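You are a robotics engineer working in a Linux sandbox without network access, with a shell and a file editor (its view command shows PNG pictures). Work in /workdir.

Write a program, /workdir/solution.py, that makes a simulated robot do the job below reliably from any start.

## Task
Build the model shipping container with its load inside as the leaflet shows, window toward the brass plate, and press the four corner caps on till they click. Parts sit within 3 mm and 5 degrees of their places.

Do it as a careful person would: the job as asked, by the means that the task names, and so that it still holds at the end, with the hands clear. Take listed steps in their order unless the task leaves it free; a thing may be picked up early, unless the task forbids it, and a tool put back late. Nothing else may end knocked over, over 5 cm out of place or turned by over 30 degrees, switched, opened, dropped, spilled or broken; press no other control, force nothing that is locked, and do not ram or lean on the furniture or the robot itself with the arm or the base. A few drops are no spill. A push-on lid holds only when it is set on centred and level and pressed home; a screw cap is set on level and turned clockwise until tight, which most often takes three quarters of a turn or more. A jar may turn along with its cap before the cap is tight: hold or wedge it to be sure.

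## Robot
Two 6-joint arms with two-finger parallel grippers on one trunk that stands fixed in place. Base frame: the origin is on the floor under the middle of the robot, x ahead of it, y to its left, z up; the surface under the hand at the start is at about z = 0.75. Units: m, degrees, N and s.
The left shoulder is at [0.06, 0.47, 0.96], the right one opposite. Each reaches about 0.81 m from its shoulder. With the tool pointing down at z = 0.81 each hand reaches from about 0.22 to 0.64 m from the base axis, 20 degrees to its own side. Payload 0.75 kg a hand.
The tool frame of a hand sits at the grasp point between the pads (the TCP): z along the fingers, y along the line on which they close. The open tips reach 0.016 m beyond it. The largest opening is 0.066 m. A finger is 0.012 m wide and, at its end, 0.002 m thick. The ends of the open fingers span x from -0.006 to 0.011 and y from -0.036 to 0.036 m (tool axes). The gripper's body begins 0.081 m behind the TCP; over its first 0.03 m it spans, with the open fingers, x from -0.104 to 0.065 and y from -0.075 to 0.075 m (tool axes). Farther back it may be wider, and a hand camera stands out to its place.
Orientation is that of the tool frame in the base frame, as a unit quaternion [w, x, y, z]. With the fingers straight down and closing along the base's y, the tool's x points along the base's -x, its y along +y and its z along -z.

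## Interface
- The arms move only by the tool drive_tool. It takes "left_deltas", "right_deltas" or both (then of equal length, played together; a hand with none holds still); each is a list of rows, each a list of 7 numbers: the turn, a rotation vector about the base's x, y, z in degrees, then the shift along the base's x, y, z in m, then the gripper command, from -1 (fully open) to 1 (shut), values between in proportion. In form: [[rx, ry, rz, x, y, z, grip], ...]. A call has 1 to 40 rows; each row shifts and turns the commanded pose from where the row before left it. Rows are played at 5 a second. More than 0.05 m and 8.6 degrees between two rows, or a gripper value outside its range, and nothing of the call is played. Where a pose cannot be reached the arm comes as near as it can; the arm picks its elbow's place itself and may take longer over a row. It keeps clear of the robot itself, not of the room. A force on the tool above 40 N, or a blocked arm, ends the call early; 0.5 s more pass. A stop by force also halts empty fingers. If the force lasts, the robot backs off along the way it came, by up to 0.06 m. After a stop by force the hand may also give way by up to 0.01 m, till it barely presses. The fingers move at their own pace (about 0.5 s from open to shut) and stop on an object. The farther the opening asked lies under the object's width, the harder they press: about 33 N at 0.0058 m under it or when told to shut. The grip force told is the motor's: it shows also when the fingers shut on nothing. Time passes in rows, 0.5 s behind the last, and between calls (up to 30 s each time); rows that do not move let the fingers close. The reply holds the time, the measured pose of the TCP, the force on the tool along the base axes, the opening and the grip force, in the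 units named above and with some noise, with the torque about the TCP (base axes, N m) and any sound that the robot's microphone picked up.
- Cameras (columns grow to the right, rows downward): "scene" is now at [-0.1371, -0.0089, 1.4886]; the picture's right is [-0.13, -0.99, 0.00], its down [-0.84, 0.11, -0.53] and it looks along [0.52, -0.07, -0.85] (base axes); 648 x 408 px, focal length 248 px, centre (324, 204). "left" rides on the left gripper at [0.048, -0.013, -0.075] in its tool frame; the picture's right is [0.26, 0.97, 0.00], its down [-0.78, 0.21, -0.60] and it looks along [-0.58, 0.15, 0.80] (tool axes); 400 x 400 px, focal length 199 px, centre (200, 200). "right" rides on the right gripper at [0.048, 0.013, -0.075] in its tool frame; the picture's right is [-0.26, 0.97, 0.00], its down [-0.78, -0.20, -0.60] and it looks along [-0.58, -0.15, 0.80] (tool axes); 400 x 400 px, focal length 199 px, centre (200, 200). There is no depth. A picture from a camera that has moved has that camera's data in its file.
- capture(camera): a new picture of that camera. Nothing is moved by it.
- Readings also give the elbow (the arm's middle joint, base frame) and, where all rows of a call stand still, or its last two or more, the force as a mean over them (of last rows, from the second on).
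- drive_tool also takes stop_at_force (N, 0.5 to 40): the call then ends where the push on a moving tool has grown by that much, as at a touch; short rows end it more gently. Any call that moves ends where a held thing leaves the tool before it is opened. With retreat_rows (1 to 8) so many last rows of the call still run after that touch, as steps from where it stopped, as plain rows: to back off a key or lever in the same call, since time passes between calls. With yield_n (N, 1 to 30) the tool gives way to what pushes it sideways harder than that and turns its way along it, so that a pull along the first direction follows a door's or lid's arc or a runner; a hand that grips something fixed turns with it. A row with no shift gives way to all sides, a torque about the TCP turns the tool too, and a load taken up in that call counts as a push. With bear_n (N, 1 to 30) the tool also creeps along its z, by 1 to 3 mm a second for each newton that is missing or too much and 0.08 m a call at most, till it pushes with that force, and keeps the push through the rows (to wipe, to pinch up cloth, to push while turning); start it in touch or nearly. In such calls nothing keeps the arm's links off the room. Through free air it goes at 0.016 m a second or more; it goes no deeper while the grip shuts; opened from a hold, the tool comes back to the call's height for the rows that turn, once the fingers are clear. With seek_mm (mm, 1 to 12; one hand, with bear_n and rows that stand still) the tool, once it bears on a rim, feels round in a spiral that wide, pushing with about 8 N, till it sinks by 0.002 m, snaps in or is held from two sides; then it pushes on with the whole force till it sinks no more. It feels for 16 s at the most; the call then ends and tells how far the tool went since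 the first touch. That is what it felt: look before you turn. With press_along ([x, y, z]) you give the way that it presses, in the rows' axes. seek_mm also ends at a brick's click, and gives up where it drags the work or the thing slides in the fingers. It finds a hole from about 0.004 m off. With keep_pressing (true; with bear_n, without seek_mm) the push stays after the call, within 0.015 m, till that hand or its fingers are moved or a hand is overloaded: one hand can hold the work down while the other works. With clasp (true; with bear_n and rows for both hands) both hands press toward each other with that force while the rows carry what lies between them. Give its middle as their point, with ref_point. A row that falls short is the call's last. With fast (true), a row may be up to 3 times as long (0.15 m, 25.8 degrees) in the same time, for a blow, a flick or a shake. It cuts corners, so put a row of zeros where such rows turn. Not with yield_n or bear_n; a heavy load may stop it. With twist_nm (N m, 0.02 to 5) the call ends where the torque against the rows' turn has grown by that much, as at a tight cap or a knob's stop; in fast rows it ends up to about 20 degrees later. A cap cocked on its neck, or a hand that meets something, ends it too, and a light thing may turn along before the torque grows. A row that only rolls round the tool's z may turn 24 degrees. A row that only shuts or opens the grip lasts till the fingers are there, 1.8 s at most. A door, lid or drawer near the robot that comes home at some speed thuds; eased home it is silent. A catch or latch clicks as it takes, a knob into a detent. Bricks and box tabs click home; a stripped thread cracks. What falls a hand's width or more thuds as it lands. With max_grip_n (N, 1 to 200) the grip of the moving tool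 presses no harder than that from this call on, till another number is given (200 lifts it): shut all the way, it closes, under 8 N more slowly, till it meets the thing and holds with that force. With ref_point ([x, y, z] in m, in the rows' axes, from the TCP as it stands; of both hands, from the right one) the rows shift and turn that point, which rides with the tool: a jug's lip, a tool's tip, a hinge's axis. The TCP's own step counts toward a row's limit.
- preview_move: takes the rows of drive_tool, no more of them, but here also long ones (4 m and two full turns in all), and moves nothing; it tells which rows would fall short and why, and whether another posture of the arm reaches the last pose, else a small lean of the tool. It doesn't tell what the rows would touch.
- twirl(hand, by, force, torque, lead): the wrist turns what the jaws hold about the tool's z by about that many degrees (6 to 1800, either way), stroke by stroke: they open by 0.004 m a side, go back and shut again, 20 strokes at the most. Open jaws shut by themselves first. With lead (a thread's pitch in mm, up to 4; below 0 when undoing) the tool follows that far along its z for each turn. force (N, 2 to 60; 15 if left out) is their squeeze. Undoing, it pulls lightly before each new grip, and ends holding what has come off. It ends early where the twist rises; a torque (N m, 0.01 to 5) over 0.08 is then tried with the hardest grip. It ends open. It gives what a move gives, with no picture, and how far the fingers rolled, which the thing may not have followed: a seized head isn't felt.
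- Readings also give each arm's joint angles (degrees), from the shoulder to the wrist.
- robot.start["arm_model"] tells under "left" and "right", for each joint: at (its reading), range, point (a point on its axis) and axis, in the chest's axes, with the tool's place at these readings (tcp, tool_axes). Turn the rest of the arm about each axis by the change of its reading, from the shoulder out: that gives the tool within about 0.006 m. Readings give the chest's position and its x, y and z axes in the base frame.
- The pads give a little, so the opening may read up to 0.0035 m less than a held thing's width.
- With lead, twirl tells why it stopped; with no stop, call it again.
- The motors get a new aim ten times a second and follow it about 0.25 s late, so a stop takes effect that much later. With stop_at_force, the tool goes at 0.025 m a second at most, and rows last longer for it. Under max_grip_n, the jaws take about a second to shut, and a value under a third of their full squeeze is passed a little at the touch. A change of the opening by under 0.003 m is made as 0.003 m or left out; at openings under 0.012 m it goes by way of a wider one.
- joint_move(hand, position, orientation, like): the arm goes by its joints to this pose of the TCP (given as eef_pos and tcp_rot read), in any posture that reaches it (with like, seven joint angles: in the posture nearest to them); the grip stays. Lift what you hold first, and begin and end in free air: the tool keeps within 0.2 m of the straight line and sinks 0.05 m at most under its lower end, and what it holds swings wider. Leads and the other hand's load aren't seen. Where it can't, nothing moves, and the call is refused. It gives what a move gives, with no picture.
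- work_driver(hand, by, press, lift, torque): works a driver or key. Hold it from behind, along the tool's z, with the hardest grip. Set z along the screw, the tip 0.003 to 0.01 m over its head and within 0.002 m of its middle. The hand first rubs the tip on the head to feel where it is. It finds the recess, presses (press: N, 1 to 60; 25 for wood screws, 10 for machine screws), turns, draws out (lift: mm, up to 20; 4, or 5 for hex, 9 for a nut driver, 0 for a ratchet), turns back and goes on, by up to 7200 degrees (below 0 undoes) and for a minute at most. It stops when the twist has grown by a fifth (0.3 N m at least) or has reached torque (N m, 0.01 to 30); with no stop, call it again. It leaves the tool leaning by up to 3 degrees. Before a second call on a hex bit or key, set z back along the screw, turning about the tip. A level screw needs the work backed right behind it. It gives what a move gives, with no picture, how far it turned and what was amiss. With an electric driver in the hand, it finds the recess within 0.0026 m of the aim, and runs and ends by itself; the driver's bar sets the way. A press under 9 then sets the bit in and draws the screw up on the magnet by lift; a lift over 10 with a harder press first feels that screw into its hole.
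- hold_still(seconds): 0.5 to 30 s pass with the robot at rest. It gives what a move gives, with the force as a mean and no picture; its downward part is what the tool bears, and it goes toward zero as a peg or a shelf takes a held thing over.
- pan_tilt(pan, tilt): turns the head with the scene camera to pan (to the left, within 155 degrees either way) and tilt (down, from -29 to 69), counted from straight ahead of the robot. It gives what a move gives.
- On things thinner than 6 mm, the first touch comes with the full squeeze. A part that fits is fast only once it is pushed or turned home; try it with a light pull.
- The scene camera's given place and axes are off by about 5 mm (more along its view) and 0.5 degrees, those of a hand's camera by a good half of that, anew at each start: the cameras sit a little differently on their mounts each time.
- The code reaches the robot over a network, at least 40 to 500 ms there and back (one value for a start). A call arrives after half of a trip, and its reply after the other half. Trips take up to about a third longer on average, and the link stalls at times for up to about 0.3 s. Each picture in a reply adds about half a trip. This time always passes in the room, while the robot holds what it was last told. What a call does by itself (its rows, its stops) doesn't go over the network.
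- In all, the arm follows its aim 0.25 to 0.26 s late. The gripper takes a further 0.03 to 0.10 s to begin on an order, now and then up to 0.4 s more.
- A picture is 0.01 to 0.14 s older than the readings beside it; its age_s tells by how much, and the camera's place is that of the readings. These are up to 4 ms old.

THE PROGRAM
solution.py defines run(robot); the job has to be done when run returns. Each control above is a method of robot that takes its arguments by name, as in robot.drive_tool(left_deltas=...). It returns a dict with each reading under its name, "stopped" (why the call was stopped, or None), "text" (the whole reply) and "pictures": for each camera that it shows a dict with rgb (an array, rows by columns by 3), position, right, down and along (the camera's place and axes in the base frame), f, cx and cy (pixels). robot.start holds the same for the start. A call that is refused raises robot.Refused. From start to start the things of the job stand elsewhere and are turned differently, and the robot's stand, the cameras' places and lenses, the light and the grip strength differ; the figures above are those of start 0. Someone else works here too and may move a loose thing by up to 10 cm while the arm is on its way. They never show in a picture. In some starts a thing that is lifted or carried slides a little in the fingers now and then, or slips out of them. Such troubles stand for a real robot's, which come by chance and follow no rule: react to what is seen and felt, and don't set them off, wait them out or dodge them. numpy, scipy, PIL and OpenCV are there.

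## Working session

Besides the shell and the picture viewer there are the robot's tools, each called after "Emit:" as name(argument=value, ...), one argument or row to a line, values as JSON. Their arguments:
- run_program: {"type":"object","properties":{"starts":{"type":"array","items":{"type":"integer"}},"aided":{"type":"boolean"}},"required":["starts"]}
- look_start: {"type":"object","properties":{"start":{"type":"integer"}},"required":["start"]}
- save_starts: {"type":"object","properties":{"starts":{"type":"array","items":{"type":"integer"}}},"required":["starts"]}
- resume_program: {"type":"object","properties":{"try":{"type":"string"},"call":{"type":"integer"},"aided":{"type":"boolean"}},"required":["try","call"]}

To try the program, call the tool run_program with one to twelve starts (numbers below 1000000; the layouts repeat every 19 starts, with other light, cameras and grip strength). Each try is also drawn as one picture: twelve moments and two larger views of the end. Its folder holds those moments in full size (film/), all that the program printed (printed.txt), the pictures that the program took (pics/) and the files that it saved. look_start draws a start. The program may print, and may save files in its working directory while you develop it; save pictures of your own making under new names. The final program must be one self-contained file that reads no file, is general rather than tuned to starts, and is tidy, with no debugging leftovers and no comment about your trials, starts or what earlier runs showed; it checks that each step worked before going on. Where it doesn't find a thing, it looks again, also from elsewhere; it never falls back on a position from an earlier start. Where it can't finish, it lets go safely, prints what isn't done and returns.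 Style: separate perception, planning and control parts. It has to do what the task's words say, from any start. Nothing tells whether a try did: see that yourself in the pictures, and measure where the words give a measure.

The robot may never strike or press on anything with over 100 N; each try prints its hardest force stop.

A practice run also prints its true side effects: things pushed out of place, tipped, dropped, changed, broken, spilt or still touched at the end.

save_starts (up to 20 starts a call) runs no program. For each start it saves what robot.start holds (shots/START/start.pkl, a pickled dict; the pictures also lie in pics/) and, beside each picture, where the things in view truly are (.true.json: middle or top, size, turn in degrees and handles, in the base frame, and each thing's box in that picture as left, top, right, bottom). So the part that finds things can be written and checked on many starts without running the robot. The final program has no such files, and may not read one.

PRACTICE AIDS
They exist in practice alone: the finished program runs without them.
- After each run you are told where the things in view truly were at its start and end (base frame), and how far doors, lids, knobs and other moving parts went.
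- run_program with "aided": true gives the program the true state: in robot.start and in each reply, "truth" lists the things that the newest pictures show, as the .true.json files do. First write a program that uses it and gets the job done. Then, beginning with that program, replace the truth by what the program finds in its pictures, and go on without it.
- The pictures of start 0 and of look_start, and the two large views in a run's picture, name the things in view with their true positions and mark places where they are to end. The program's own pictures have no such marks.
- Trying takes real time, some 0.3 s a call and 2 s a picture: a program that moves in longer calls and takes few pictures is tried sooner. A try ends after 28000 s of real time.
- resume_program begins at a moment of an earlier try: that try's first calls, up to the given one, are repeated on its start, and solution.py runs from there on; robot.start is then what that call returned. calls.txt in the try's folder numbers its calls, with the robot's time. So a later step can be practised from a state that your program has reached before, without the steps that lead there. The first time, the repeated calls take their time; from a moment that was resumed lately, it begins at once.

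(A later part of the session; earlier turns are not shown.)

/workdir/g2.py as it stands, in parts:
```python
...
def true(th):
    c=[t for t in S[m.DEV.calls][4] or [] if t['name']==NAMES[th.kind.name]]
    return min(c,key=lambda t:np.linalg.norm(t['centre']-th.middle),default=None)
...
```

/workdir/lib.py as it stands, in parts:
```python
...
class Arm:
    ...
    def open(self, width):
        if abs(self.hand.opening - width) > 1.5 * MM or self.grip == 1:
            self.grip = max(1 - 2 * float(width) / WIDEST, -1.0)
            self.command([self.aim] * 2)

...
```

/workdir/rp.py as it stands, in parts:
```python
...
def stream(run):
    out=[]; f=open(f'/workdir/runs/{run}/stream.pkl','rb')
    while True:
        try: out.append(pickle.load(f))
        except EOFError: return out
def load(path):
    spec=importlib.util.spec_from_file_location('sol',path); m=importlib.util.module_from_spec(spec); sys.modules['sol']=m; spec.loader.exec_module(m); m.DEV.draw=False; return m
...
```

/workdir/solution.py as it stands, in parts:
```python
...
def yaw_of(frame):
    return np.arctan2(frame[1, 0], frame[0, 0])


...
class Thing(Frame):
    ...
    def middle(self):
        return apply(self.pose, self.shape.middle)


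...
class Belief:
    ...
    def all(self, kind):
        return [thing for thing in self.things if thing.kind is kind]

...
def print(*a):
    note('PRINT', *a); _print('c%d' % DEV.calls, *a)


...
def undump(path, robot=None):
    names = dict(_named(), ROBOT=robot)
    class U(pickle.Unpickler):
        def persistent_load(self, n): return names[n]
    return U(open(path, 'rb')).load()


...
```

```bash
cd /workdir && cat src/90_fit.py
```

```text
# ======================================================================================
# Control: taking parts and setting them in
# ======================================================================================

class Fitter:
    """Carries out the moves that the planners chose, and checks each."""

    HOVER = 2.5 * MM
    DIP = 4.5 * MM
    DIPS = 7
    NO_FORCE = np.zeros(3)

    def __init__(self, scout, planner):
        self.scout, self.planner, self.origin = scout, planner, None
        self.link, self.belief, self.arms = scout.link, scout.belief, scout.arms

    def approach(self, touch, place, height, opening):
        """Brings the open hand that high above a grip."""
        arm, tool = self.arms[touch.hand], touch.tool(place)
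        if any(map(self.belief.held, self.arms)):
            raise Trouble("a hand is not free")
        self.scout.clear(self.belief.other(touch.hand))
        arm.open(min(opening, touch.hand.opening + 1 * MM))
        arm.travel(touch.hand.joints_for(shifted(tool, way_up(tool) * height)))
        arm.open(opening)

    def grasp(self, touch, place, kind):
        """Goes down around what stands at that place and shuts the fingers on it."""
        arm, tool = self.arms[touch.hand], touch.tool(place)
        up = way_up(tool)
        arm.open(touch.opening)
        height = (touch.hand.pose - tool)[:3, 3] @ up
        arm.settle(shifted(tool, up * height), np.eye(4), spread(2, 2, 2, 4), 2)
        try:
            arm.straight(shifted(tool, up * 4 * MM), 9 * MM)
            if (touch.hand.pose - tool)[:3, 3] @ up > 9 * MM:
                raise Trouble(f"the fingers do not pass the {kind.name}")
            arm.settle(tool @ pose(PADS), pose(PADS), spread(1.2, 1.2, 1, 1.1), 3)
            arm.shut(kind.squeeze)
            note("shut", touch.hand.opening / MM)
            if not arm.holds(touch.grip.width):
                raise Trouble(f"the fingers missed the {kind.name}")
        except Trouble:
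            self.withdraw(touch.hand, touch.opening, height)
            raise

    def withdraw(self, hand, opening, height):
        self.arms[hand].open(opening)
        self.arms[hand].rise(way_up(hand.pose) * height)

    def pull(self, touch, rod, course):
        """Slides the plinth by one of its rods."""
        hand, plinth, foot = touch.hand, self.scout.plinth, pose((rod.real, rod.imag, 0))
        self.approach(touch, course[0], touch.station.lift, touch.opening)
        self.scout.track_plinth(self.scout.snap(hand))
        self.grasp(touch, plinth.pose @ foot, ROD)
        start = hand.pose
        try:
            self.arms[hand].drag([touch.tool(place) @ inverse(touch.tool(course[0])) @ start for place in course])
        finally:
            shift = (hand.pose - start)[:3, 3] * (1, 1, 0)
            nearest = min(course, key=lambda place: norm((place - course[0])[:3, 3] - shift))
            place = pose(course[0][:3, 3] + shift, nearest[:3, :3])
            self.belief.put(plinth, None, place @ inverse(foot), spread(0.03, 0.1, 0.1, 0.3))
            self.belief.loosen(plinth, spread(0, 7, 3, 0), place)
            self.withdraw(hand, touch.opening, touch.station.lift)

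    def take(self, thing, touch, leave):
        """Picks a part up. False if it is not where it was, so that the grip has to be planned anew."""
        hand, before = touch.hand, thing.pose
        self.approach(touch, before, Planner.CLEAR, WIDEST if thing.kind in WALLS else touch.opening)
        if not self.scout.confirm(thing, hand):
            return False
        change = twist_between(touch.tool(before), touch.tool(thing.pose))
        if norm(change[3:]) > 5 * MM or norm(change[:3]) > 7 * DEG:
            return False
        thing.sure, self.origin = False, Station(thing.pose, thing.kind.turns, touch.station.depth)
        self.grasp(touch, thing.pose, thing.kind)
        self.attach(thing, touch, leave)
        self.link.clicked = False
        self.arms[hand].rise(Z * touch.station.lift)
        return True

    def attach(self, thing, touch, leave):
        """The fingers have centred and squared the part. Its frame is turned to that of where it is to go."""
        hand, grip = touch.hand, touch.grip
        held = inverse(hand.pose) @ thing.pose @ touch.turn @ grip.frame
        held = pose(held[:3, 3] * (1, 0, 1), turn_onto(held[:3, 1], Y) @ held[:3, :3])
        self.belief.put(thing, hand, hand.pose @ held @ inverse(leave.turn @ grip.frame), np.zeros(6))
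        self.may_have_slid(thing, 1.5 * CREEP)
        thing.width = grip.width

    def may_have_slid(self, thing, sigmas):
        self.belief.loosen(thing, sigmas, thing.parent.pose @ pose(PADS))

    def headroom(self, thing):
        """How much lower than it is thought to a corner of a held part may hang."""
        tilt = np.sqrt(np.diag(self.belief.doubt(thing, thing.parent))[:2].max())
        return min(2.5 * tilt * thing.shape.radius, 45 * MM)

    def holds(self, thing):
        return isinstance(thing.parent, Hand) and self.arms[thing.parent].holds(thing.width)

    def check_hold(self, thing):
        if not self.holds(thing):
            raise Trouble(f"the {thing.kind.name} has slipped out")

    @staticmethod
    def height(thing, station):
        return (thing.pose - station.place)[2, 3]

    def deliver(self, thing, station, opening):
        """Sets a held part down, at a second go if need be. Gives the hands that are there to see it."""
        try:
            return self.set_down(thing, station, opening)
        except Trouble as trouble:
            if not self.holds(thing):
                raise
            print(f"Trying again, as {trouble}.")
            self.arms[thing.parent].park()
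            self.scout.locate_plinth(thing.parent)
            return self.set_down(thing, station, opening)

    def set_down(self, thing, station, opening):
        """Carries a held part to a station, sets it in and lets go."""
        hand, arm = thing.parent, self.arms[thing.parent]
        eyes = self.line_up(thing, station)
        try:
            if station.depth:
                self.engage(thing, station, eyes)
            if station.depth > 20 * MM:
                eyes = [hand]
                with contextlib.suppress(Trouble):
                    self.scout.clear(self.belief.other(hand))
            if thing.kind is CAP and isinstance(station, Seat):
                self.press(thing, station)
            else:
                self.lower(thing, station)
                self.centre(thing, station)
        except Trouble:
            self.may_have_slid(thing, SLIDE)
            arm.rise(Z * (station.lift - self.height(thing, station)))
            arm.rise(Z * self.headroom(thing))
            raise
        finally:
            self.may_have_pushed(thing, station)
        self.let_go(thing, station, opening)
        return eyes

    def let_go(self, thing, station, opening):
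        """Opens the fingers. The part drops the rest of the way, and one that is askew tips level."""
        hand, height, seated = thing.parent, self.height(thing, station), isinstance(station, Seat)
        self.arms[hand].open(opening)
        place, sigmas = shifted(thing.pose, -Z * height), spread(1.2, 1.5, 0.8, 0.8)
        thing.sure = not seated and np.abs(station.place[2, :3]).max() > 0.999
        if seated:
            place = flat_pose(*thing.middle[:2], place[2, 3], yaw_of(place))
            sigmas = spread(0.3, min(0.4 * MM / thing.shape.high[0] / DEG, 1.5), 0.5, 0.3 + max(height / MM - 2.5, 0))
        elif not thing.sure:
            floor = ground(self.belief, thing.middle[None], thing)[0]
            place = shifted(thing.kind.resting(levelled(place)), np.r_[thing.middle[:2], floor])
        self.belief.put(thing, station.plinth if seated else None, place, sigmas)
        self.withdraw(hand, opening, Planner.CLEAR)

    def line_up(self, thing, station):
        """Carries a held part to above a station and measures it there. Gives the hands that see it."""
        hand, arm = thing.parent, self.arms[thing.parent]
        for _ in range(4):
            self.check_hold(thing)
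            turn_about, headroom = self.planner.best_turn(thing, station), self.headroom(thing)
            if turn_about is None:
                break
            self.belief.reframe(thing, inverse(turn_about))
            self.scout.clear(self.belief.other(hand))
            above = arm.farthest(shifted(station.place, Z * station.lift) @ inverse(thing.local), Z * headroom)
            arm.travel(hand.joints_for(above))
            self.check_hold(thing)
            eyes, goal = self.scout.post_lookout(thing), above @ thing.local
            self.scout.watch(thing, eyes)
            error = twist_between(thing.pose, goal)
            note("lined up", thing.kind.name, len(eyes), error / spread(1, 1, 1, 1), headroom / MM)
            if norm(error[:3]) < 5 * DEG and norm(error[3:]) < 10 * MM and headroom < 20 * MM:
                return eyes
        raise Trouble(f"the {thing.kind.name} sits badly in the fingers")

    def hover(self, thing, mouth):
        """The pose just above the mouth from which a swing of the shoulder brings the part into it."""
        hand = thing.parent
        above = np.clip((thing.pose - mouth)[2, 3], self.HOVER - 0.5 * MM, self.HOVER + 0.5 * MM)
        joints = self.arms[hand].swung(hand.joints_for(mouth @ inverse(thing.local)), thing.local, -above)
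        return hand.pose_at(joints) @ thing.local

    @staticmethod
    def tolerances(thing, station):
        half = thing.shape.high[:2]
        return np.r_[np.minimum(0.9 * MM / half[::-1], 1 * DEG), min(0.3 * station.play[1] / half[0], 1 * DEG),
                     0.45 * station.play, 1 * MM]

    def aim_at(self, thing, station, aim, eyes):
        """Holds a part just above a station's mouth, but for the twist given as the aim. Gives what came of that."""
        tolerances = self.tolerances(thing, station)
        for look in range(3):
            goal = self.hover(thing, nudge(station.mouth, aim))
            error = twist_between(thing.pose, goal)
            if look and (np.abs(error) < 1.5 * tolerances).all():
                break
            if look and norm(error[:3]) > 6 * DEG:
                raise Trouble(f"the {thing.kind.name} has slid in the fingers")
            self.arms[thing.parent].settle(goal, thing.local, tolerances, 12)
            self.check_hold(thing)
            if look < 2:
                self.scout.watch(thing, eyes)
        if self.height(thing, station) > station.depth + self.HOVER + 3.5 * MM:
            raise Trouble(f"the {thing.kind.name} is caught on something")
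        return aim + twist_between(goal, thing.pose)

    def engage(self, thing, station, eyes):
        """Brings a held part into the mouth of a station: aim, dip, and after a miss aim anew."""
        misses = []
        for _ in range(self.DIPS):
            doubt = self.belief.doubt(thing, self.scout.plinth)
            aim = self.aim_at(thing, station, next_aim(thing.kind, station.play, misses, doubt), eyes)
            entered = self.dip(thing, station, eyes)
            if entered.all():
                return
            misses.append((aim, entered))
            note("miss", thing.kind.name, len(misses), aim / spread(1, 1, 1, 1), entered)
            self.arms[thing.parent].rise(Z * (self.HOVER + 1.5 * MM - self.ends(thing, station).min()))
            self.may_have_slid(thing, CREEP)
            self.may_have_pushed(thing, station)
        raise Trouble(f"the {thing.kind.name} does not go in")

    @staticmethod
    def ends(thing, station):
        """How high above a station's mouth the two ends of a part's underside are."""
        return apply(thing.pose, np.outer((-1, 1), X) * thing.shape.high)[:, 2] - station.mouth[2, 3]

    def dip(self, thing, station, eyes):
        """Sinks a held part into the mouth below it, at a light push or a firmer one. Gives which ends went in.

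        A wall sinks even with one end on top of a post, as it tips in the fingers. Only a look tells.
        """
        arm = self.arms[thing.parent]
        for depth in self.DIP, 1.5 * self.DIP:
            arm.swing(thing.local, self.ends(thing, station).mean() + depth, self.NO_FORCE)
            note("dip", thing.kind.name, twist_between(station.mouth, thing.pose) / spread(1, 1, 1, 1))
            sunk = self.ends(thing, station).mean() < -2.2 * MM
            if sunk:
                break
        if not sunk or thing.kind not in WALLS:
            return np.full(2, sunk)
        arm.straight(shifted(station.mouth, -Z * 8 * MM) @ inverse(thing.local), 3 * MM, self.NO_FORCE)
        note("deeper", twist_between(station.mouth, thing.pose) / spread(1, 1, 1, 1))
        self.may_have_slid(thing, SLIDE / 3)
        self.scout.watch(thing, eyes)
        note("ends", self.ends(thing, station) / MM)
        return self.ends(thing, station) < -3 * MM

    def may_have_pushed(self, thing, station):
        """A wall shifts and twists its posts on their rods."""
        for guide in station.guides if thing.kind in WALLS else []:
            self.belief.loosen(guide.part, spread(0, 2, 0.4, 0))

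    def lower(self, thing, station):
        """Goes down till the part rests, or in a recess nearly does, with more force where it binds.

        One that sticks when it is well in may yet fall home once it is let go.
        """
        arm, force, floor = self.arms[thing.parent], 0, 0.8 * MM if station.depth else -1.5 * MM
        while force <= 12 and self.height(thing, station) > floor + 1.3 * MM:
            before = self.height(thing, station)
            goal = before - 35 * MM if before > 40 * MM else floor
            arm.straight(shifted(station.home, Z * goal) @ inverse(thing.local), 6 * MM, -Z * force)
            note("lower", thing.kind.name, force, twist_between(station.home, thing.pose) / spread(1, 1, 1, 1))
            self.check_hold(thing)
            if not station.depth:
                return
            if norm((thing.pose - station.home)[:2, 3]) > 4 * MM:
                raise Trouble(f"the {thing.kind.name} is pushed off its way")
            if self.height(thing, station) > goal + (5 * MM if goal > floor else 0):
                force += 4
        if self.height(thing, station) > max(3 * MM, station.depth / 2):
            raise Trouble(f"the {thing.kind.name} is stuck")

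    def centre(self, thing, station):
        """Brings a part that is all but down into the middle of its play."""
        if isinstance(station, Seat) and thing.kind not in (POST, ROOF):
            if thing.kind in WALLS:
                self.scout.track_plinth(self.scout.snap(thing.parent))
            middle, goal = pose(thing.shape.middle), shifted(station.home, Z * max(self.height(thing, station), 1 * MM))
            self.arms[thing.parent].settle(goal @ middle, thing.local @ middle, 1.3 * self.tolerances(thing, station), 4,
                                           self.NO_FORCE)

    def square(self, seat):
        """Pushes a post flat against its rod with one finger, till a look shows that it is not twisted."""
        for _ in range(3):
            touch = self.planner.prod(seat)
            hand, arm, end = touch.hand, self.arms[touch.hand], touch.grip.end
            self.approach(touch, seat.home, Planner.CLEAR, Prod.OPENING)
            self.scout.track_plinth(self.scout.snap(hand))
            tool, inward = touch.tool(seat.home), -(seat.home @ touch.turn)[:3, 1]
            arm.straight(tool, 9 * MM)
            arm.settle(tool @ end, end, spread(2, 1.5, 0.8, 2), 3)
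            for depth, force in (1 * MM, 0), (2 * MM, 2.5), (-Prod.GAP, 0):
                arm.straight(shifted(tool, inward * (Prod.GAP + depth)), 3 * MM, inward * force)
                note("prod", force, twist_between(seat.home @ touch.turn @ touch.grip.frame, hand.pose @ end)[3:] / MM)
            self.withdraw(hand, Prod.OPENING, Planner.CLEAR)
            self.belief.put(seat.part, seat.plinth, seat.home, spread(0.2, 3, 0.5, 0.2))
            if self.scout.twist_of(seat.part) < 3.5 * DEG:
                return
        raise Trouble("a post stays twisted")

    def press(self, cap, seat):
        """Pushes a held cap down its rod, harder and harder, till it clicks."""
        for force in 0, 6, 11, 16, 21, 26:
            goal = max(self.height(cap, seat) - (2 if force else 8) * MM, -2 * MM)
            self.arms[cap.parent].straight(shifted(seat.place, Z * goal) @ inverse(cap.local), 4 * MM, -Z * force)
            note("press", force, twist_between(seat.place, cap.pose) / spread(1, 1, 1, 1), self.link.clicked)
            if self.link.clicked:
                return
            self.check_hold(cap)
            if self.height(cap, seat) < -3 * MM:
                break
        raise Trouble("the cap does not click")

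    def verify(self, thing, seat, eyes):
        """Looks whether a part sits in its seat: first by the cameras of those hands, then from elsewhere."""
        traces = [self.scout.track_plinth(self.scout.snap(hand)).get(thing) for hand in eyes]
        if share_fitting(traces)[0] < Sight.CLEAR or not seat.takes(thing):
            if self.scout.study(thing) < Sight.GOOD or not seat.takes(thing):
                raise Trouble(f"the {thing.kind.name} does not sit right")
        self.accept(thing, seat)

    def accept(self, thing, seat):
        """Makes a part one of the model."""
        if thing.parent is None:
            self.belief.put(thing, seat.plinth, thing.pose, spread(0.5, 0.5, 0.5, 0.5))
        seat.part, thing.sure, thing.missed, self.link.clicked = thing, True, 0, False
        self.belief.pin(thing, pose(np.r_[thing.pose[:2, 3], seat.place[2, 3]], rot(Z * yaw_of(thing.pose))),
                        spread(0.3, 1000, 1000, 0.3), seat.plinth)

    def put_away(self, thing):
        """Puts a held part down on a free spot; a wall goes back into its rack if it can."""
        stations = itertools.chain([self.origin] * (thing.kind in WALLS), self.planner.anywhere(thing))
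        within_reach = (station for station in stations if self.planner.best_turn(thing, station) is not None)
        for station in itertools.islice(within_reach, 4):
            with contextlib.suppress(Trouble):
                self.deliver(thing, station, min(thing.width + 8 * MM, WIDEST))
            if not self.holds(thing):
                return

    def free_hands(self):
        """Puts down what the hands still hold. Gives the kind and the last place of each part that they lost."""
        lost = []
        for hand in self.arms:
            thing = self.belief.held(hand)
            if thing and self.holds(thing):
                self.put_away(thing)
            if thing and thing.parent is hand and not self.holds(thing):
                lost.append((thing.kind, thing.middle))
                self.belief.remove(thing)
                with contextlib.suppress(Trouble):
                    self.withdraw(hand, min(thing.width + 6 * MM, WIDEST), Planner.CLEAR)
        return lost
```

```bash
cd /workdir && cat src/78_slide.py; cat dev_tail.py; cat rp.py; cat tmp/k2.py; cat pv.py | head -50
```

```text
# ======================================================================================
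# Planning: the leaflet, and where the plinth has to stand for it
# ======================================================================================

class Seat(Station):
    """A station on the plinth for one part, in millimetres and degrees."""

    def __init__(self, plinth, kind, x, y, z, depth, play=(0.9, 0.9), yaw=0, guides=()):
        place = flat_pose(x * MM, y * MM, z * MM, yaw * DEG)
        super().__init__(place, kind.turns, depth * MM, np.array(play) * MM, guides)
        self.plinth, self.kind, self.part = plinth, kind, None

    @property
    def home(self):
        return self.plinth.pose @ self.local

    @property
    def place(self):
        """Where the part has to go, given where its guides have come to stand."""
        place, guides = self.local, [guide for guide in self.guides if guide.part]
        if len(guides) == len(self.guides) == 1:
            below = guides[0].part.local
            place = flat_pose(*below[:2, 3], place[2, 3], yaw_of(below))
        elif len(guides) == 2:
            first, second = (apply(guide.part.local, Z * POST.height + 7 * MM * np.round(
                unit((self.local - guide.local)[:3, 3]) * 0.7)) for guide in guides)
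            along = (second - first) * np.sign((second - first) @ place[:3, 0])
            place = flat_pose(*(first + second)[:2] / 2, place[2, 3], np.arctan2(along[1], along[0]))
        return self.plinth.pose @ place

    def meets(self, part):
        """Whether the part is of this seat's kind, and stands in it or at its mouth."""
        offset = part.middle - apply(self.place, part.shape.middle)
        return (part.kind is self.kind and tilt_of(part.pose) < 25 * DEG and norm(offset[:2]) < 10 * MM
                and -5 * MM < offset[2] < self.depth + 5 * MM)

    def takes(self, part, slack=1.0):
        """Whether the part sits here, well within what the task allows. Along a wall, the posts see to that."""
        error = twist_between(self.home, part.pose) * (1, 1, bool(self.kind.folds), self.kind not in WALLS, 1, 1)
        rise = (apply(inverse(self.home) @ part.pose, part.shape.corners) - part.shape.corners)[:, 2].max()
        note("seat", self.kind.name, error / spread(1, 1, 1, 1), rise / MM)
        turned = norm(error[:2] if self.kind is POST else error[:3])
        return turned < slack * 4.2 * DEG and max(norm(error[3:]), rise) < slack * 2.7 * MM


def leaflet(plinth):
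    """The steps of the leaflet. The plinth's x runs toward the door, and its -y toward the brass plate."""
    seat = functools.partial(Seat, plinth)
    pallets = [seat(PALLET, x, 0, 17.7, 5) for x in (-64, 0, 64)]
    load = [seat(kind, x, 0, 28.7, 5, guides=[pallet])
            for kind, x, pallet in zip((BIN, MARBLE, DRUM), (-64, 0, 64), pallets)]
    posts = [seat(POST, x, y, 22.7, 99) for x, y in RODS]

    def wall(kind, first, second):
        x, y = np.mean([RODS[first], RODS[second]], 0)
        return seat(kind, x, y, 22.7, 85, (1.1, 0.7), 90 if x else 0, [posts[first], posts[second]])

    return [pallets, load, [seat(BIN, -64, 0, 57.7, 4, guides=load[:1])], posts,
            [wall(SHORT_WALL, 0, 1), wall(LONG_WALL, 1, 3)], [wall(WINDOW, 0, 2), wall(DOOR, 2, 3)],
            [seat(ROOF, 0, 0, 108.2, 13.5)], [seat(CAP, x, y, 111.7, 10) for x, y in RODS]]


def state_of(plinth):
    return np.array([[*plinth.pose[:2, 3], yaw_of(plinth.pose)]])


def effort(side, seat, states):
    """Roughly what it costs that arm to reach over the seat, for each (x, y, yaw) of the plinth."""
    count, leans = seat.kind.folds or 8, np.arange(0, 43, 7) * DEG
    turns = np.exp(1j * (states[:, 2:] + yaw_of(seat.local) + np.arange(count) * 2 * np.pi / count))
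    shoulder = Chain(side).shoulder
    spots = (states[:, :2] - shoulder[:2]) @ (1, 1j) + np.exp(1j * states[:, 2]) * (seat.local[:2, 3] @ (1, 1j))
    flat = np.abs(spots[:, None, None] + 0.21 * turns[..., None] * np.sin(leans)).min(1)
    height = TABLE + seat.local[2, 3] + seat.lift + seat.kind.grip_height + 0.21 * np.cos(leans) - shoulder[2]
    stretch = np.maximum(np.hypot(flat, height) - 0.565, 0) / 0.025
    return np.minimum((0.5 * (leans / (25 * DEG)) ** 2 + 1.2 * stretch ** 2 + 9 * (stretch > 1.1)).min(1), 12)


def side_of(thing):
    return 1 if thing.middle[1] > -0.03 else -1


def pair_up(parts, seats):
    """Which of the parts of one kind should go to which seat, so that each arm has least to stretch."""
    costs = [[effort(side_of(part), seat, state_of(seat.plinth))[0] for seat in seats] for part in parts]
    return [(parts[row], seats[column]) for row, column in zip(*linear_sum_assignment(costs))]


def next_aim(kind, play, misses, doubt):
    """The twist from a station's mouth that is likeliest to fit, given the misses and the filter's doubt.

    A miss is the twist at which the part met the mouth, and for each of its two ends whether that went in.
    """
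    if not misses:
        return np.zeros(6)
    half, (tried, entered) = kind.shape.high[:2] * bool(kind.folds), map(np.array, zip(*misses))
    yaw = (0.45 if kind in WALLS else 0.25) * MM / max(half[0], 25 * MM)
    guesses = RANDOM.standard_t(3, (1500, 6)) * (0, 0, yaw, 0.6 * MM, 0.6 * MM, 0)
    guesses[:, 3:5] += RANDOM.multivariate_normal((0, 0), doubt[3:5, 3:5], len(guesses), check_valid="ignore")

    def fits(aims):
        gaps = aims[:, None] - guesses
        return (np.abs([gaps[..., 3:5] + end * gaps[..., 2:3] * half[::-1] for end in (-1, 1)]) < play).all(-1)

    odds = np.prod(1 - 0.85 * fits(tried).all(0), 0) * np.prod(1 - 0.7 * (entered.T[..., None] & ~fits(tried)), (0, 1))
    aims = guesses[:300] * (1, 1, 0.6, 1, 1, 1)
    return aims[(fits(aims).all(0) @ odds).argmax()]


class Slider:
    """Plans pulls on the rods that bring the plinth to where both arms can work on it."""

    GYRATION = 0.15
    CELL = 4 * MM
    CORNER = np.array([0.1, -0.5])

    def __init__(self, belief, plinth, seats):
        self.belief, self.plinth = belief, plinth
        self.seats = [seat for seat in seats if not seat.part]
        self.loose = [thing for thing in belief.things if thing.parent is None and thing is not plinth]
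        cells = np.mgrid[:175, :250].reshape(2, -1).T * self.CELL + self.CORNER
        points = np.c_[cells, np.full(len(cells), TABLE + 8 * MM)]
        room = belief.table_room(points) + 16 * MM
        for body in self.loose + belief.fixtures:
            room = np.minimum(room, body.solid.distance(apply(inverse(body.pose), points)))
        self.room = room.reshape(175, 250)
        rim = PLINTH.shape.marks[PLINTH.shape.marks[:, 0, 2] < MM, 0]
        self.outline = rim[np.r_[::8, np.argsort(-norm(rim, 1))[:8]], :2] @ (1, 1j)

    def clearance(self, states):
        points = (states[:, :2] - self.CORNER) @ (1, 1j) + np.exp(1j * states[:, 2]) * self.outline[:, None]
        cells = np.int32(np.array([points.real, points.imag]) / self.CELL + 0.5)
        return self.room[cells[0].clip(0, 174), cells[1].clip(0, 249)].min(0)

    def cost(self, states):
        """The effort of all that is left to build, each part being set by the arm on whose side it lies."""
        total = 0
        for kind in PARTS:
            seats = [seat for seat in self.seats if seat.kind is kind]
            if seats:
                left, right = (np.array([effort(side, seat, states) for seat in seats]) for side in (1, -1))
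                relay = 12 if kind in WALLS else Planner.RELAY
                left, right = np.minimum(left, right + relay), np.minimum(right, left + relay)
                count = sum(side_of(thing) > 0 for thing in self.loose if thing.kind is kind)
                total = total + right.sum(0) + np.sort(left - right, 0)[:count].sum(0)
        return total

    @classmethod
    def dragged(cls, states, rods, shifts):
        """The states after short pulls on a rod; rods and shifts are complex numbers."""
        arms = np.exp(1j * states[:, 2]) * rods
        yaws = states[:, 2] + (arms.conj() * shifts).imag / (cls.GYRATION ** 2 + np.abs(arms) ** 2)
        middles = states[:, :2] @ (1, 1j) + arms + shifts - np.exp(1j * yaws) * rods
        return np.c_[middles.real, middles.imag, yaws]

    def plan(self):
        """First pulls (rod, shift) of the best ways found, the best first; none if the plinth stands well."""
        states = state_of(self.plinth)
        pulls = np.array([(complex(x, y) * MM, length * np.exp(1j * angle)) for x, y in RODS
                          for angle in np.arange(16) * np.pi / 8 for length in (0.025, 0.05, 0.08, 0.12)])
        bar, least = self.cost(states)[0], min(self.clearance(states)[0] - MM, 9 * MM)
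        spent, firsts, found = np.zeros(1), None, []
        for _ in range(4):
            before, pull = np.divmod(np.arange(len(states) * len(pulls)), len(pulls))
            states, (rods, shifts) = states[before], pulls[pull].T
            start = states[:, :2] @ (1, 1j) + np.exp(1j * states[:, 2]) * rods
            good = np.any([np.maximum(np.abs(start - shoulder), np.abs(start + shifts - shoulder)) < 0.62
                           for shoulder in (0.06 + 0.47j, 0.06 - 0.47j)], 0)
            for _ in range(6):
                states = self.dragged(states, rods, shifts / 6)
                good[good] = self.clearance(states[good]) > least
            spent = spent[before] + 0.8 + 6 * np.abs(shifts)
            firsts = pull if firsts is None else firsts[before]
            order = np.flatnonzero(good)[np.argsort(spent[good], kind="stable")]
            order = order[np.unique(np.round(states[order] / (0.012, 0.015, 5 * DEG)), axis=0, return_index=True)[1]]
            if not len(order):
                break
            totals = self.cost(states[order]) + spent[order]
            found += [(total, first) for total, first in zip(totals, firsts[order]) if total < bar - 0.3]
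            kept = order[np.argsort(totals)[:40]]
            states, spent, firsts = states[kept], spent[kept], firsts[kept]
        note("slide", bar, sorted(found)[:1])
        return [pulls[first] for first in dict.fromkeys(first for _, first in sorted(found))][:10]

    def course(self, rod, shift):
        """The poses of a rod's foot during a pull on it."""
        states, count = [state_of(self.plinth)], int(abs(shift) / (4 * MM))
        for _ in range(count):
            states.append(self.dragged(states[-1], rod, shift / count))
        return [flat_pose(x, y, self.plinth.pose[2, 3], yaw) @ pose((rod.real, rod.imag, 0))
                for x, y, yaw in np.vstack(states)]

    def choose(self, planner):
        """The touch, the rod and its course for the best pull that a hand can make, or None."""
        grips = [Grip(pose(Z * ROD.grip_height), ROD.width, lean * DEG, 0) for lean in range(-35, 36, 7)]
        for rod, shift in self.plan():
            course, options = self.course(rod, shift), []
            for hand, turn_about in itertools.product(self.belief.hands.values(), ROD.turns):
                first, touches = planner.rate(hand, grips, Station(course[0], turn_about[None], 70 * MM), [])
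                costs = first + [grip.cost for grip in grips]
                for place in course[len(course) // 2], course[-1]:
                    station = Station(place, turn_about[None], 70 * MM)
                    costs = costs + planner.rate(hand, grips, station, [self.plinth])[0] / 2
                options += zip(costs, touches)
            cost, touch = min(options, key=lambda option: option[0])
            if np.isfinite(cost):
                return touch, rod, course
        return None


# ---------------------------------------------------------------- development recorder (not in the final program)
import os, pickle, time, sys, traceback, types
cv2.setNumThreads(1)
RESUME = None
STOP_AFTER = None
DEV = types.SimpleNamespace(calls=0, pics=0, clock=0.0, log=None, stream=None, snaps=0, job=None, draw=True)
_G = globals()


def _fmt(v):
    if isinstance(v, np.ndarray):
        return np.array2string(v, precision=3 if np.abs(v).max(initial=0) < 0.8 else 2, suppress_small=True, max_line_width=300).replace('\n', '')
    if isinstance(v, (float, np.floating)):
        return '%.3f' % v
    return str(v)


def note(*items):
    if DEV.log:
        DEV.log.write('c%d p%d t%.0f  ' % (DEV.calls, DEV.pics, DEV.clock) + ' '.join(map(_fmt, items)) + '\n'); DEV.log.flush()


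_print = print
def print(*a):
    note('PRINT', *a); _print('c%d' % DEV.calls, *a)


def _named():
    out = {}
    for n, v in _G.items():
        if isinstance(v, (Kind, Shape, Fixture)) or (isinstance(v, type) and v.__module__ == Kind.__module__):
            out[n] = v
        if isinstance(v, Kind):
            for a in ('shape', 'solid', 'rack'):
                if hasattr(v, a): out[n + '.' + a] = getattr(v, a)
    return out


def dump(obj, path):
    ids = {id(v): n for n, v in _named().items()}
    class P(pickle.Pickler):
        def persistent_id(self, o):
            if isinstance(o, Recorder): return 'ROBOT'
            return ids.get(id(o))
    with open(path, 'wb') as f: P(f).dump(obj)


def undump(path, robot=None):
    names = dict(_named(), ROBOT=robot)
    class U(pickle.Unpickler):
        def persistent_load(self, n): return names[n]
    return U(open(path, 'rb')).load()


class Recorder:
    def __init__(self, robot):
        self.robot, self.Refused, self.start = robot, robot.Refused, robot.start
    def __getattr__(self, control):
        def call(**kw):
            DEV.calls += 1
            try: r = getattr(self.robot, control)(**kw)
            except self.Refused as e:
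                note('REFUSED', control, str(e)[:300]); raise
            DEV.clock = r.get('clock', DEV.clock)
            slim = {k: v for k, v in r.items() if k not in ('pictures', 'truth')}
            slim['pictures'] = {n: dict(p, rgb=cv2.imencode('.png', np.asarray(p['rgb'], np.uint8))[1]) for n, p in (r.get('pictures') or {}).items()}
            DEV.pics += len(slim['pictures'])
            if DEV.stream: pickle.dump((DEV.calls, control, kw, slim, r.get('truth')), DEV.stream); DEV.stream.flush()
            odd = [l for l in r['text'].splitlines() if not l.startswith(('left_', 'right_', 'clock', 'chest', 'head')) and control != 'capture']
            odd = [l for l in odd if 'joints allow' not in l and 'stops so far' not in l]
            odd = [l for l in odd if l not in DEV.__dict__.setdefault('seen', {}) or any(w in l.lower() for w in ('click', 'thud', 'sound', 'stop', 'heard'))]
            for l in odd: DEV.seen[l] = 1
            if odd or r.get('stopped'): note('REPLY', control, r.get('stopped'), ' | '.join(odd)[:400])
            return r
        return call


def overlay(pic, traces, k=2):
    im = cv2.resize((255 * (pic.rgb / 255.) ** .7).astype(np.uint8), None, fx=k, fy=k, interpolation=cv2.INTER_CUBIC)
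    for t in traces:
        t.locate()
        ok = np.abs(t.offsets) < .8 if hasattr(t, 'offsets') else np.ones(len(t.points), bool)
        for (x, y), o in zip((t.pixels + .5) * k - .5, ok):
            cv2.circle(im, (int(x * 16 + .5), int(y * 16 + .5)), 14, (255, 0, 255) if o and t.fit > .45 else (255, 0, 0) if t.fit > .45 else (255, 255, 0), -1, cv2.LINE_AA, 4)
    return im


_observe, _picture = Sight.observe, Sight.picture
def picture(self, data, hand=None):
    p = _picture(self, data, hand); p.number = DEV.pics; p.drawn = {}
    return p
def observe(self, pic, things=None):
    done = _observe(self, pic, things)
    if getattr(pic, 'number', -9) >= DEV.pics - 1:
        note('  saw', pic.hand.name[0] if pic.hand else 's', ' '.join('%s%s:%.2f/%d' % (t.kind.name[:5], '*' if isinstance(t.parent, Hand) else '', tr.fit, len(tr.points)) for t, tr in done.items() if len(done) < 3 or tr.fit < .6 or t.kind is PLINTH or t.parent), len(done))
        pic.drawn.update(done)
        if DEV.draw:
            os.makedirs('ov', exist_ok=True)
            cv2.imwrite('ov/%03d.jpg' % pic.number, overlay(pic, [tr for t, tr in pic.drawn.items() if t in self.belief.things])[..., ::-1], [1, 88])
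    return done
Sight.observe, Sight.picture = observe, picture


def snapshot(job):
    os.makedirs('snap', exist_ok=True)
    dump((job, DEV.calls, DEV.pics, RANDOM.bit_generator.state), 'snap/%04d.pkl' % DEV.calls)
    __import__('ctypes').CDLL('libc.so.6').malloc_trim(0)
    note('SNAP', DEV.calls, 'cpu', time.process_time())


_fill, _prepare = Job.fill, Job.prepare
def fill(self, seat):
    snapshot(self); note('=== FILL', seat.kind.name, seat.local[:3, 3], 'plinth', state_of(seat.plinth)[0])
    if STOP_AFTER is not None and sum(bool(s.part) for st in self.steps for s in st) >= STOP_AFTER: raise Trouble('dev stop')
    _fill(self, seat)
def prepare(self):
    _prepare(self)
    for h in self.belief.hands.values():
        note('calib', h.name, h.parent.errors[:6] / DEG, h.parent.errors[6:] / MM, 'mount', twist_between(CAMERA_MOUNT[h.name], h.camera.local) / spread(1, 1, 1, 1), 'sd', np.sqrt(np.diag(self.belief.cov)[h.camera.slot]) / spread(1, 1, 1, 1))
Job.fill, Job.prepare = fill, prepare


def run(robot):
    DEV.log, DEV.stream = open('log.txt', 'w'), open('stream.pkl', 'wb')
    robot = Recorder(robot)
    pickle.dump((0, 'start', {}, {k: v for k, v in robot.start.items()}, None), DEV.stream)
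    try:
        if RESUME:
            job, DEV.calls, DEV.pics, RANDOM.bit_generator.state = undump(RESUME, robot)
            if not hasattr(job.scout, 'usual'): job.scout.usual = {h: 0.85 for h in job.arms}
        else:
            job = Job(robot)
        DEV.job = job
        try:
            if not RESUME: job.prepare()
            job.build()
        except Trouble as trouble:
            print(f"Giving up: {trouble}.")
        job.finish()
    except Exception:
        print(traceback.format_exc()[-1500:])
    _print('calls', DEV.calls, 'pics', DEV.pics, 'clock', DEV.clock, 'cpu %.0f' % time.process_time())
"""replay a recorded run through the solution.py that made it (or another file)"""
import os; os.environ['OMP_NUM_THREADS']='1'
import pickle, sys, numpy as np, cv2, importlib.util
np.set_printoptions(suppress=True,linewidth=220,precision=2)
def stream(run):
    out=[]; f=open(f'/workdir/runs/{run}/stream.pkl','rb')
    while True:
        try: out.append(pickle.load(f))
        except EOFError: return out
def load(path):
    spec=importlib.util.spec_from_file_location('sol',path); m=importlib.util.module_from_spec(spec); sys.modules['sol']=m; spec.loader.exec_module(m); m.DEV.draw=False; return m
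class Done(BaseException): pass
def pic(p): return dict(p,rgb=cv2.imdecode(p['rgb'],-1))
class Replay:
    class Refused(Exception): pass
    def __init__(self,S,m,until=10**9): self.S={s[0]:s for s in S}; self.m=m; self.start=S[0][3]; self.until=until
    def __getattr__(self,control):
        def call(**kw):
            n=self.m.DEV.calls
            if n>self.until or n not in self.S: raise Done()
            _,c,k,r,t=self.S[n]
            if c!=control: print('diverged at',n,c,control); raise Done()
            return dict(r,pictures={a:pic(p) for a,p in r['pictures'].items()})
        return call
def play(run,m,snap=None,until=10**9,log=None):
    S=stream(run); robot=m.Recorder(Replay(S,m,until)); m.DEV.log=log; m.snapshot=lambda job:None
    try:
        if snap:
            job,m.DEV.calls,m.DEV.pics,m.RANDOM.bit_generator.state=m.undump(f'/workdir/runs/{run}/snap/{snap:04d}.pkl',robot); m.DEV.job=job
        else:
            job=m.DEV.job=m.Job(robot); job.prepare()
        job.build()
    except Done: pass
    return job
import sys; sys.path.insert(0,'/workdir')
from rp import *
import time
m=load('/workdir/solution.py'); m.note=lambda *a: print(*[m._fmt(x) for x in a])
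job,*_=m.undump('/workdir/runs/020_start35/snap/0771.pkl')
seat=job.open_seats()[0]; thing=job.choose_part(seat)
for i in range(3):
    t0=time.time()
    take,leave=job.planner.plan(thing,m.Station(thing.pose,thing.kind.turns,0),seat,0)
    print(take.hand.name,thing.pose[:3,2].round(2),'->',leave.station.place[:3,2].round(2),leave.station is seat,time.time()-t0)
    if leave.station is seat: break
    p=leave.station.place
    thing.local=m.shifted(thing.kind.resting(m.levelled(p)),np.r_[p[:2,3],m.ground(job.belief,p[None,:3,3],thing)[0]])
"""pv.py run call call ... : raw pictures taken at these calls (with overlay if prefixed o) -> tmp/a.png"""
from rp import *
import os
S=stream(sys.argv[1]); num={}; n=0
for s in S[1:]:
    for p in s[3].get('pictures',{}).values(): n+=1; num[s[0]]=(n,p)
ims=[]
for a in sys.argv[2:]:
    c=int(a.lstrip('o')); c=max(k for k in num if k<=c); n,p=num[c]; f=f'runs/{sys.argv[1]}/ov/{n:03d}.jpg'
    im=cv2.imread(f) if a[0]=='o' and os.path.exists(f) else (255*(pic(p)['rgb'][...,::-1]/255.)**.7).astype(np.uint8)
    k=600/max(im.shape); im=cv2.resize(im,None,fx=k,fy=k,interpolation=cv2.INTER_AREA if k<1 else cv2.INTER_CUBIC); im=np.pad(im,((0,600-im.shape[0]),(0,600-im.shape[1]),(0,0)))
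    cv2.putText(im,'c%d'%c,(5,590),0,.8,(255,255,255),2); ims.append(im)
w=3 if len(ims)>4 else 2 if len(ims)==4 else len(ims); ims+=[ims[0]*0]*(-len(ims)%w)
cv2.imwrite('tmp/a.png',np.vstack([np.hstack(ims[i:i+w]) for i in range(0,len(ims),w)]))
```

```bash
cd /workdir && grep -n "found board\|PRINT\|=== FILL cap\|move cap\|plan " runs/021_start54/log.txt | tail -40; grep -n "found board" runs/021_start*/log.txt; cat fin.py | head -40
```

```text
1146:c913 p272 t2286  PRINT Trouble: no grip brings the cap to its place.
1148:c915 p273 t2291  plan direct inf
1149:c915 p273 t2291  plan direct inf
1150:c915 p273 t2291  PRINT Trouble: no grip brings the cap to its place.
1152:c917 p274 t2295  plan direct inf
1153:c917 p274 t2295  plan direct inf
1154:c917 p274 t2295  PRINT Trouble: no grip brings the cap to its place.
1157:c919 p275 t2299  === FILL cap [0.113 0.043 0.112] plinth [ 0.385 -0.05  -0.231]
1158:c919 p275 t2299  plan direct inf
1159:c919 p275 t2299  plan direct inf
1160:c919 p275 t2299  PRINT Trouble: no grip brings the cap to its place.
1162:c921 p276 t2303  plan direct inf
1163:c921 p276 t2303  plan direct inf
1164:c921 p276 t2303  PRINT Trouble: no grip brings the cap to its place.
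1166:c923 p277 t2308  plan direct inf
1167:c923 p277 t2308  plan direct inf
1168:c923 p277 t2308  PRINT Trouble: no grip brings the cap to its place.
1170:c925 p278 t2312  plan direct inf
1171:c925 p278 t2312  plan direct inf
1172:c925 p278 t2312  PRINT Trouble: no grip brings the cap to its place.
1174:c927 p279 t2316  plan direct inf
1175:c927 p279 t2316  plan direct inf
1176:c927 p279 t2316  PRINT Trouble: no grip brings the cap to its place.
1179:c929 p280 t2321  === FILL cap [0.113 0.043 0.112] plinth [ 0.385 -0.05  -0.231]
1180:c929 p280 t2321  plan direct inf
1181:c929 p280 t2321  plan direct inf
1182:c929 p280 t2321  PRINT Trouble: no grip brings the cap to its place.
1184:c930 p281 t2321  plan direct inf
1185:c930 p281 t2321  plan direct inf
1186:c930 p281 t2321  PRINT Trouble: no grip brings the cap to its place.
1188:c931 p282 t2321  plan direct inf
1189:c931 p282 t2321  plan direct inf
1190:c931 p282 t2321  PRINT Trouble: no grip brings the cap to its place.
1192:c932 p283 t2321  plan direct inf
1193:c932 p283 t2321  plan direct inf
1194:c932 p283 t2321  PRINT Trouble: no grip brings the cap to its place.
1196:c934 p284 t2332  plan direct inf
1197:c934 p284 t2332  plan direct inf
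1198:c934 p284 t2332  PRINT Trouble: no grip brings the cap to its place.
1200:c937 p285 t2342  PRINT Not done: cap.
runs/021_start52/log.txt:32:c49 p23 t117  found board 0.808 0.715 [0.484 0.346 0.756] 0.015
runs/021_start52/log.txt:47:c49 p23 t117  found board 0.845 0.580 [ 0.461 -0.249  0.756] 0.027
runs/021_start53/log.txt:32:c49 p23 t100  found board 0.733 0.584 [0.471 0.25  0.756] 0.030
runs/021_start53/log.txt:47:c49 p23 t100  found board 0.776 0.760 [ 0.474 -0.351  0.756] 0.006
runs/021_start54/log.txt:32:c49 p23 t110  found board 0.724 0.545 [0.446 0.278 0.756] 0.004
runs/021_start54/log.txt:47:c49 p23 t110  found board 0.868 0.479 [ 0.47  -0.287  0.756] 0.020
runs/021_start55/log.txt:32:c49 p23 t97  found board 0.790 0.650 [0.484 0.185 0.756] 0.032
runs/021_start55/log.txt:47:c49 p23 t97  found board 0.868 0.627 [ 0.465 -0.402  0.756] 0.015
runs/021_start56/log.txt:32:c49 p23 t102  found board 0.932 0.702 [0.431 0.2   0.756] 0.003
runs/021_start56/log.txt:47:c49 p23 t102  found board 0.869 0.648 [ 0.431 -0.4    0.756] 0.002
runs/021_start57/log.txt:32:c49 p23 t123  found board 0.805 0.631 [0.472 0.251 0.756] 0.008
runs/021_start57/log.txt:47:c49 p23 t123  found board 0.767 0.820 [ 0.478 -0.353  0.756] 0.016
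runs/021_start58/log.txt:41:c60 p28 t128  found board 0.883 0.781 [0.471 0.25  0.756] 0.025
runs/021_start58/log.txt:56:c60 p28 t128  found board 0.757 0.631 [ 0.476 -0.351  0.756] 0.014
runs/021_start59/log.txt:32:c49 p23 t100  found board 0.816 0.638 [0.455 0.343 0.756] 0.010
runs/021_start59/log.txt:47:c49 p23 t100  found board 0.807 0.705 [ 0.481 -0.246  0.756] 0.014
runs/021_start60/log.txt:32:c49 p23 t115  found board 0.912 0.728 [0.427 0.152 0.756] 0.044
runs/021_start60/log.txt:47:c49 p23 t115  found board 0.818 0.758 [ 0.431 -0.44   0.756] 0.001
runs/021_start61/log.txt:32:c49 p23 t97  found board 0.804 0.820 [0.472 0.25  0.756] 0.018
runs/021_start61/log.txt:47:c49 p23 t97  found board 0.813 0.699 [ 0.471 -0.35   0.756] 0.011
runs/021_start62/log.txt:32:c49 p23 t107  found board 0.724 0.572 [0.433 0.137 0.756] 0.009
runs/021_start62/log.txt:47:c49 p23 t107  found board 0.885 0.685 [ 0.437 -0.445  0.756] 0.019
runs/021_start63/log.txt:32:c49 p23 t101  found board 0.850 0.733 [0.433 0.146 0.756] 0.004
runs/021_start63/log.txt:47:c49 p23 t101  found board 0.702 0.658 [ 0.418 -0.45   0.755] 0.010
"""fin.py batch : last true pose of each part against the plinth (aided runs)"""
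import glob,sys
from rp import *
def rel(x,p):
    a=np.radians(p['yaw']); d=np.array(x['centre'])-p['centre']; c,s=np.cos(a),np.sin(a)
    return np.array([c*d[0]+s*d[1],-s*d[0]+c*d[1],d[2]])*1e3
NOM={'pallet':[(-64,0),(0,0),(64,0)],'bin':[(-64,0)],'marble':[(0,0)],'drum':[(64,0)],'post':[(x,y) for x in(-113,113) for y in(-43,43)],'short':[(-113,0)],'long':[(0,43)],'door':[(113,0)],'window':[(0,-43)],'roof':[(0,0)],'cap':[(x,y) for x in(-113,113) for y in(-43,43)]}
for d in sorted(glob.glob(f'runs/{sys.argv[1]}_*')):
    S=stream(d[5:]); last={}; P=None
    for c,ctl,kw,r,t in S:
        for x in t or []:
            if 'plinth' in x['name']: P=x
        for x in t or []:
            k=[k for k in NOM if k in x['name']]
            if k and P:
                k=k[0]; q=rel(x,P); n=min(NOM[k],key=lambda n:np.hypot(*(q[:2]-n))); e=q[:2]-n
                z0={'pallet':-35,'bin':-16 if q[2]<0 else 13,'marble':-9,'drum':-8,'roof':58,'cap':59}.get(k,4)
                if np.hypot(*e)<8 and abs(q[2]-z0)<6:
                    yaw=(x['yaw']-P['yaw']+45)%90-45 if k not in('cap','drum') else 0; last[k,n,z0]=(np.hypot(*e),q[2]-z0,yaw,min(x['tilt'],180-x['tilt']),c)
    out={}
    for (k,n,z),v in last.items(): out.setdefault(k,[]).append(np.abs(v[:4]))
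    print(d[5:],len(last),' '.join('%s %s'%(k,'/'.join('%.1f'%u for u in np.max(v,0))) for k,v in out.items()))
```

```bash
cd /workdir && cat > tmp/k5.py <<'E'
import sys; sys.path.insert(0,'/workdir')
from rp import *
import glob
m=load('/workdir/solution.py')
for d in sorted(glob.glob('runs/021_*')):
    S=stream(d[5:])
    snaps=sorted(glob.glob(d+'/snap/*.pkl'))
    out=[]
    for sn in snaps[0],snaps[-1]:
        job,calls,*_=m.undump(sn)
        tr={}
        for c,ctl,kw,r,t in S:
            if c>calls: break
            for x in (t or (r.get('truth') if c==0 else None) or []):
                if 'board' in x['name'] or 'tray' in x['name'] or 'mat' in x['name']: tr[x['centre'][1]>-0.05]=x
        for b in job.belief.all(m.BOARD):
            x=tr.get(b.middle[1]>-0.05)
            if x: out.append('%s %5.1f'%(((b.middle-x['centre'])*1e3).round(1),(np.degrees(m.yaw_of(b.pose))-x['yaw']+90)%180-90))
    print(d[5:],' | '.join(out))
print(x)
E
python3 tmp/k5.py
```

```text
021_start52 [ 5.9 -3.9 -8. ]  89.1 | [  0.5 -19.1  -7.3]  87.8
021_start53 
021_start54 [-7.  -2.5 -7.2]  89.0 | [-11.4   3.1  -7.7] -89.6
021_start55 
021_start56 
021_start57 
021_start58 
021_start59 
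021_start60 
021_start61 
021_start62 
021_start63 
None
```

```bash
cd /workdir && cat > tmp/k5.py <<'E'
import sys; sys.path.insert(0,'/workdir')
from rp import *
S=stream('021_start54')
print(S[0][3].keys())
seen={}
for c,ctl,kw,r,t in S:
    for x in (t or r.get('truth') or []):
        if x['name'] not in seen: seen[x['name']]=1; print(c,x)
E
python3 tmp/k5.py | cut -c1-260; ls runs/021_start54; ls shots | head -30
```

```text
dict_keys(['stopped', 'text', 'clock', 'left_eef_pos', 'left_tcp_rot', 'left_contact_force', 'left_moment', 'left_gripper_width', 'left_finger_force', 'left_joint angles', 'left_elbow', 'right_eef_pos', 'right_tcp_rot', 'right_contact_force', 'right_moment', '
0 {'name': 'model plinth', 'centre': [0.503, -0.01, 0.811], 'size': [0.27, 0.132, 0.122], 'yaw': -23.0, 'tilt': 0, 'foot_top_z': [0.75, 0.872]}
0 {'name': 'model pallet', 'centre': [0.34, 0.398, 0.77], 'size': [0.05, 0.05, 0.016], 'yaw': 104.0, 'tilt': 0, 'foot_top_z': [0.762, 0.778]}
0 {'name': 'model fruit bin', 'centre': [0.358, 0.175, 0.778], 'size': [0.044, 0.044, 0.033], 'yaw': 67.0, 'tilt': 0, 'foot_top_z': [0.762, 0.795]}
0 {'name': 'model marble block', 'centre': [0.436, -0.372, 0.785], 'size': [0.036, 0.036, 0.046], 'yaw': -92.0, 'tilt': 0, 'foot_top_z': [0.762, 0.808]}
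0 {'name': 'model drum', 'centre': [0.363, -0.196, 0.786], 'size': [0.036, 0.036, 0.048], 'yaw': -92.0, 'tilt': 0, 'foot_top_z': [0.762, 0.81]}
0 {'name': 'corner post', 'centre': [0.434, 0.389, 0.804], 'size': [0.018, 0.018, 0.085], 'yaw': -90.0, 'tilt': 0, 'foot_top_z': [0.762, 0.847]}
0 {'name': 'long ribbed wall', 'centre': [0.609, -0.295, 0.796], 'size': [0.215, 0.004, 0.084], 'yaw': -92.0, 'tilt': 0, 'foot_top_z': [0.754, 0.838]}
0 {'name': 'short ribbed wall', 'centre': [0.435, 0.201, 0.796], 'size': [0.075, 0.004, 0.084], 'yaw': -90.0, 'tilt': 0, 'foot_top_z': [0.754, 0.838]}
0 {'name': 'door panel', 'centre': [0.511, -0.217, 0.796], 'size': [0.075, 0.004, 0.084], 'yaw': -92.0, 'tilt': 0, 'foot_top_z': [0.754, 0.838]}
0 {'name': 'window panel', 'centre': [0.559, -0.294, 0.796], 'size': [0.215, 0.004, 0.084], 'yaw': -92.0, 'tilt': 0, 'foot_top_z': [0.754, 0.838]}
829 {'name': 'container roof', 'centre': [0.387, -0.048, 0.869], 'size': [0.244, 0.104, 0.023], 'yaw': -13.0, 'tilt': 0, 'foot_top_z': [0.858, 0.881]}
829 {'name': 'corner cap', 'centre': [0.287, 0.02, 0.87], 'size': [0.017, 0.017, 0.014], 'yaw': -32.0, 'tilt': 0, 'foot_top_z': [0.863, 0.877]}
829 {'name': 'left model board', 'centre': [0.455, 0.281, 0.763], 'size': [0.26, 0.3, 0.027], 'yaw': -90.0, 'tilt': 0, 'foot_top_z': [0.75, 0.777]}
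829 {'name': 'right model board', 'centre': [0.483, -0.291, 0.763], 'size': [0.26, 0.3, 0.027], 'yaw': -92.0, 'tilt': 0, 'foot_top_z': [0.75, 0.777]}
832 {'name': 'model container leaflet', 'centre': [0.782, 0.051, 0.883], 'size': [0.42, 0.193, 0.265], 'yaw': -94.0, 'tilt': 0, 'foot_top_z': [0.75, 1.015]}
863 {'name': 'tape roll', 'centre': [0.892, -0.38, 0.774], 'size': [0.092, 0.088, 0.048], 'yaw': -9.0, 'tilt': 0, 'foot_top_z': [0.75, 0.798]}
calls.txt
film
film.png
log.txt
ov
pics
printed.txt
snap
solution.py
stream.pkl
0
1
10
11
12
13
14
15
16
17
18
2
25
3
4
44
5
6
7
8
9
```

```bash
cd /workdir && cat runs/021_start54/printed.txt | tail -5 | cut -c1-300; ls runs/021_start54/pics | head; ls shots/16 shots/16/pics; python3 - <<'E'
import json,glob
for n in range(19):
    f=glob.glob(f'/workdir/shots/{n}/pics/*scene.true.json') or glob.glob(f'/workdir/shots/{n}/*scene.true.json')
    if not f: print(n,'none'); continue
    t=json.load(open(f[0]))
    t=t if isinstance(t,list) else t.get('things',t)
    print(n,[(x['name'][:5],x['centre'][:2],x['yaw'],x['size']) for x in t if 'board' in x['name']])
E
```

```text
c931 Trouble: no grip brings the cap to its place.
c932 Trouble: no grip brings the cap to its place.
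c934 Trouble: no grip brings the cap to its place.
c937 Not done: cap.
calls 937 pics 285 clock 2341.7 cpu 164
000_left.json
000_left.png
000_right.json
000_right.png
000_scene.json
000_scene.png
005_scene.json
005_scene.png
008_left.json
008_left.png
shots/16:
pics
start.pkl

shots/16/pics:
000_left.json
000_left.png
000_left.true.json
000_right.json
000_right.png
000_right.true.json
000_scene.json
000_scene.png
000_scene.true.json
0 []
1 []
2 []
3 []
4 []
5 []
6 []
7 []
8 []
9 []
10 []
11 []
12 []
13 []
14 []
15 []
16 []
17 []
18 []
```

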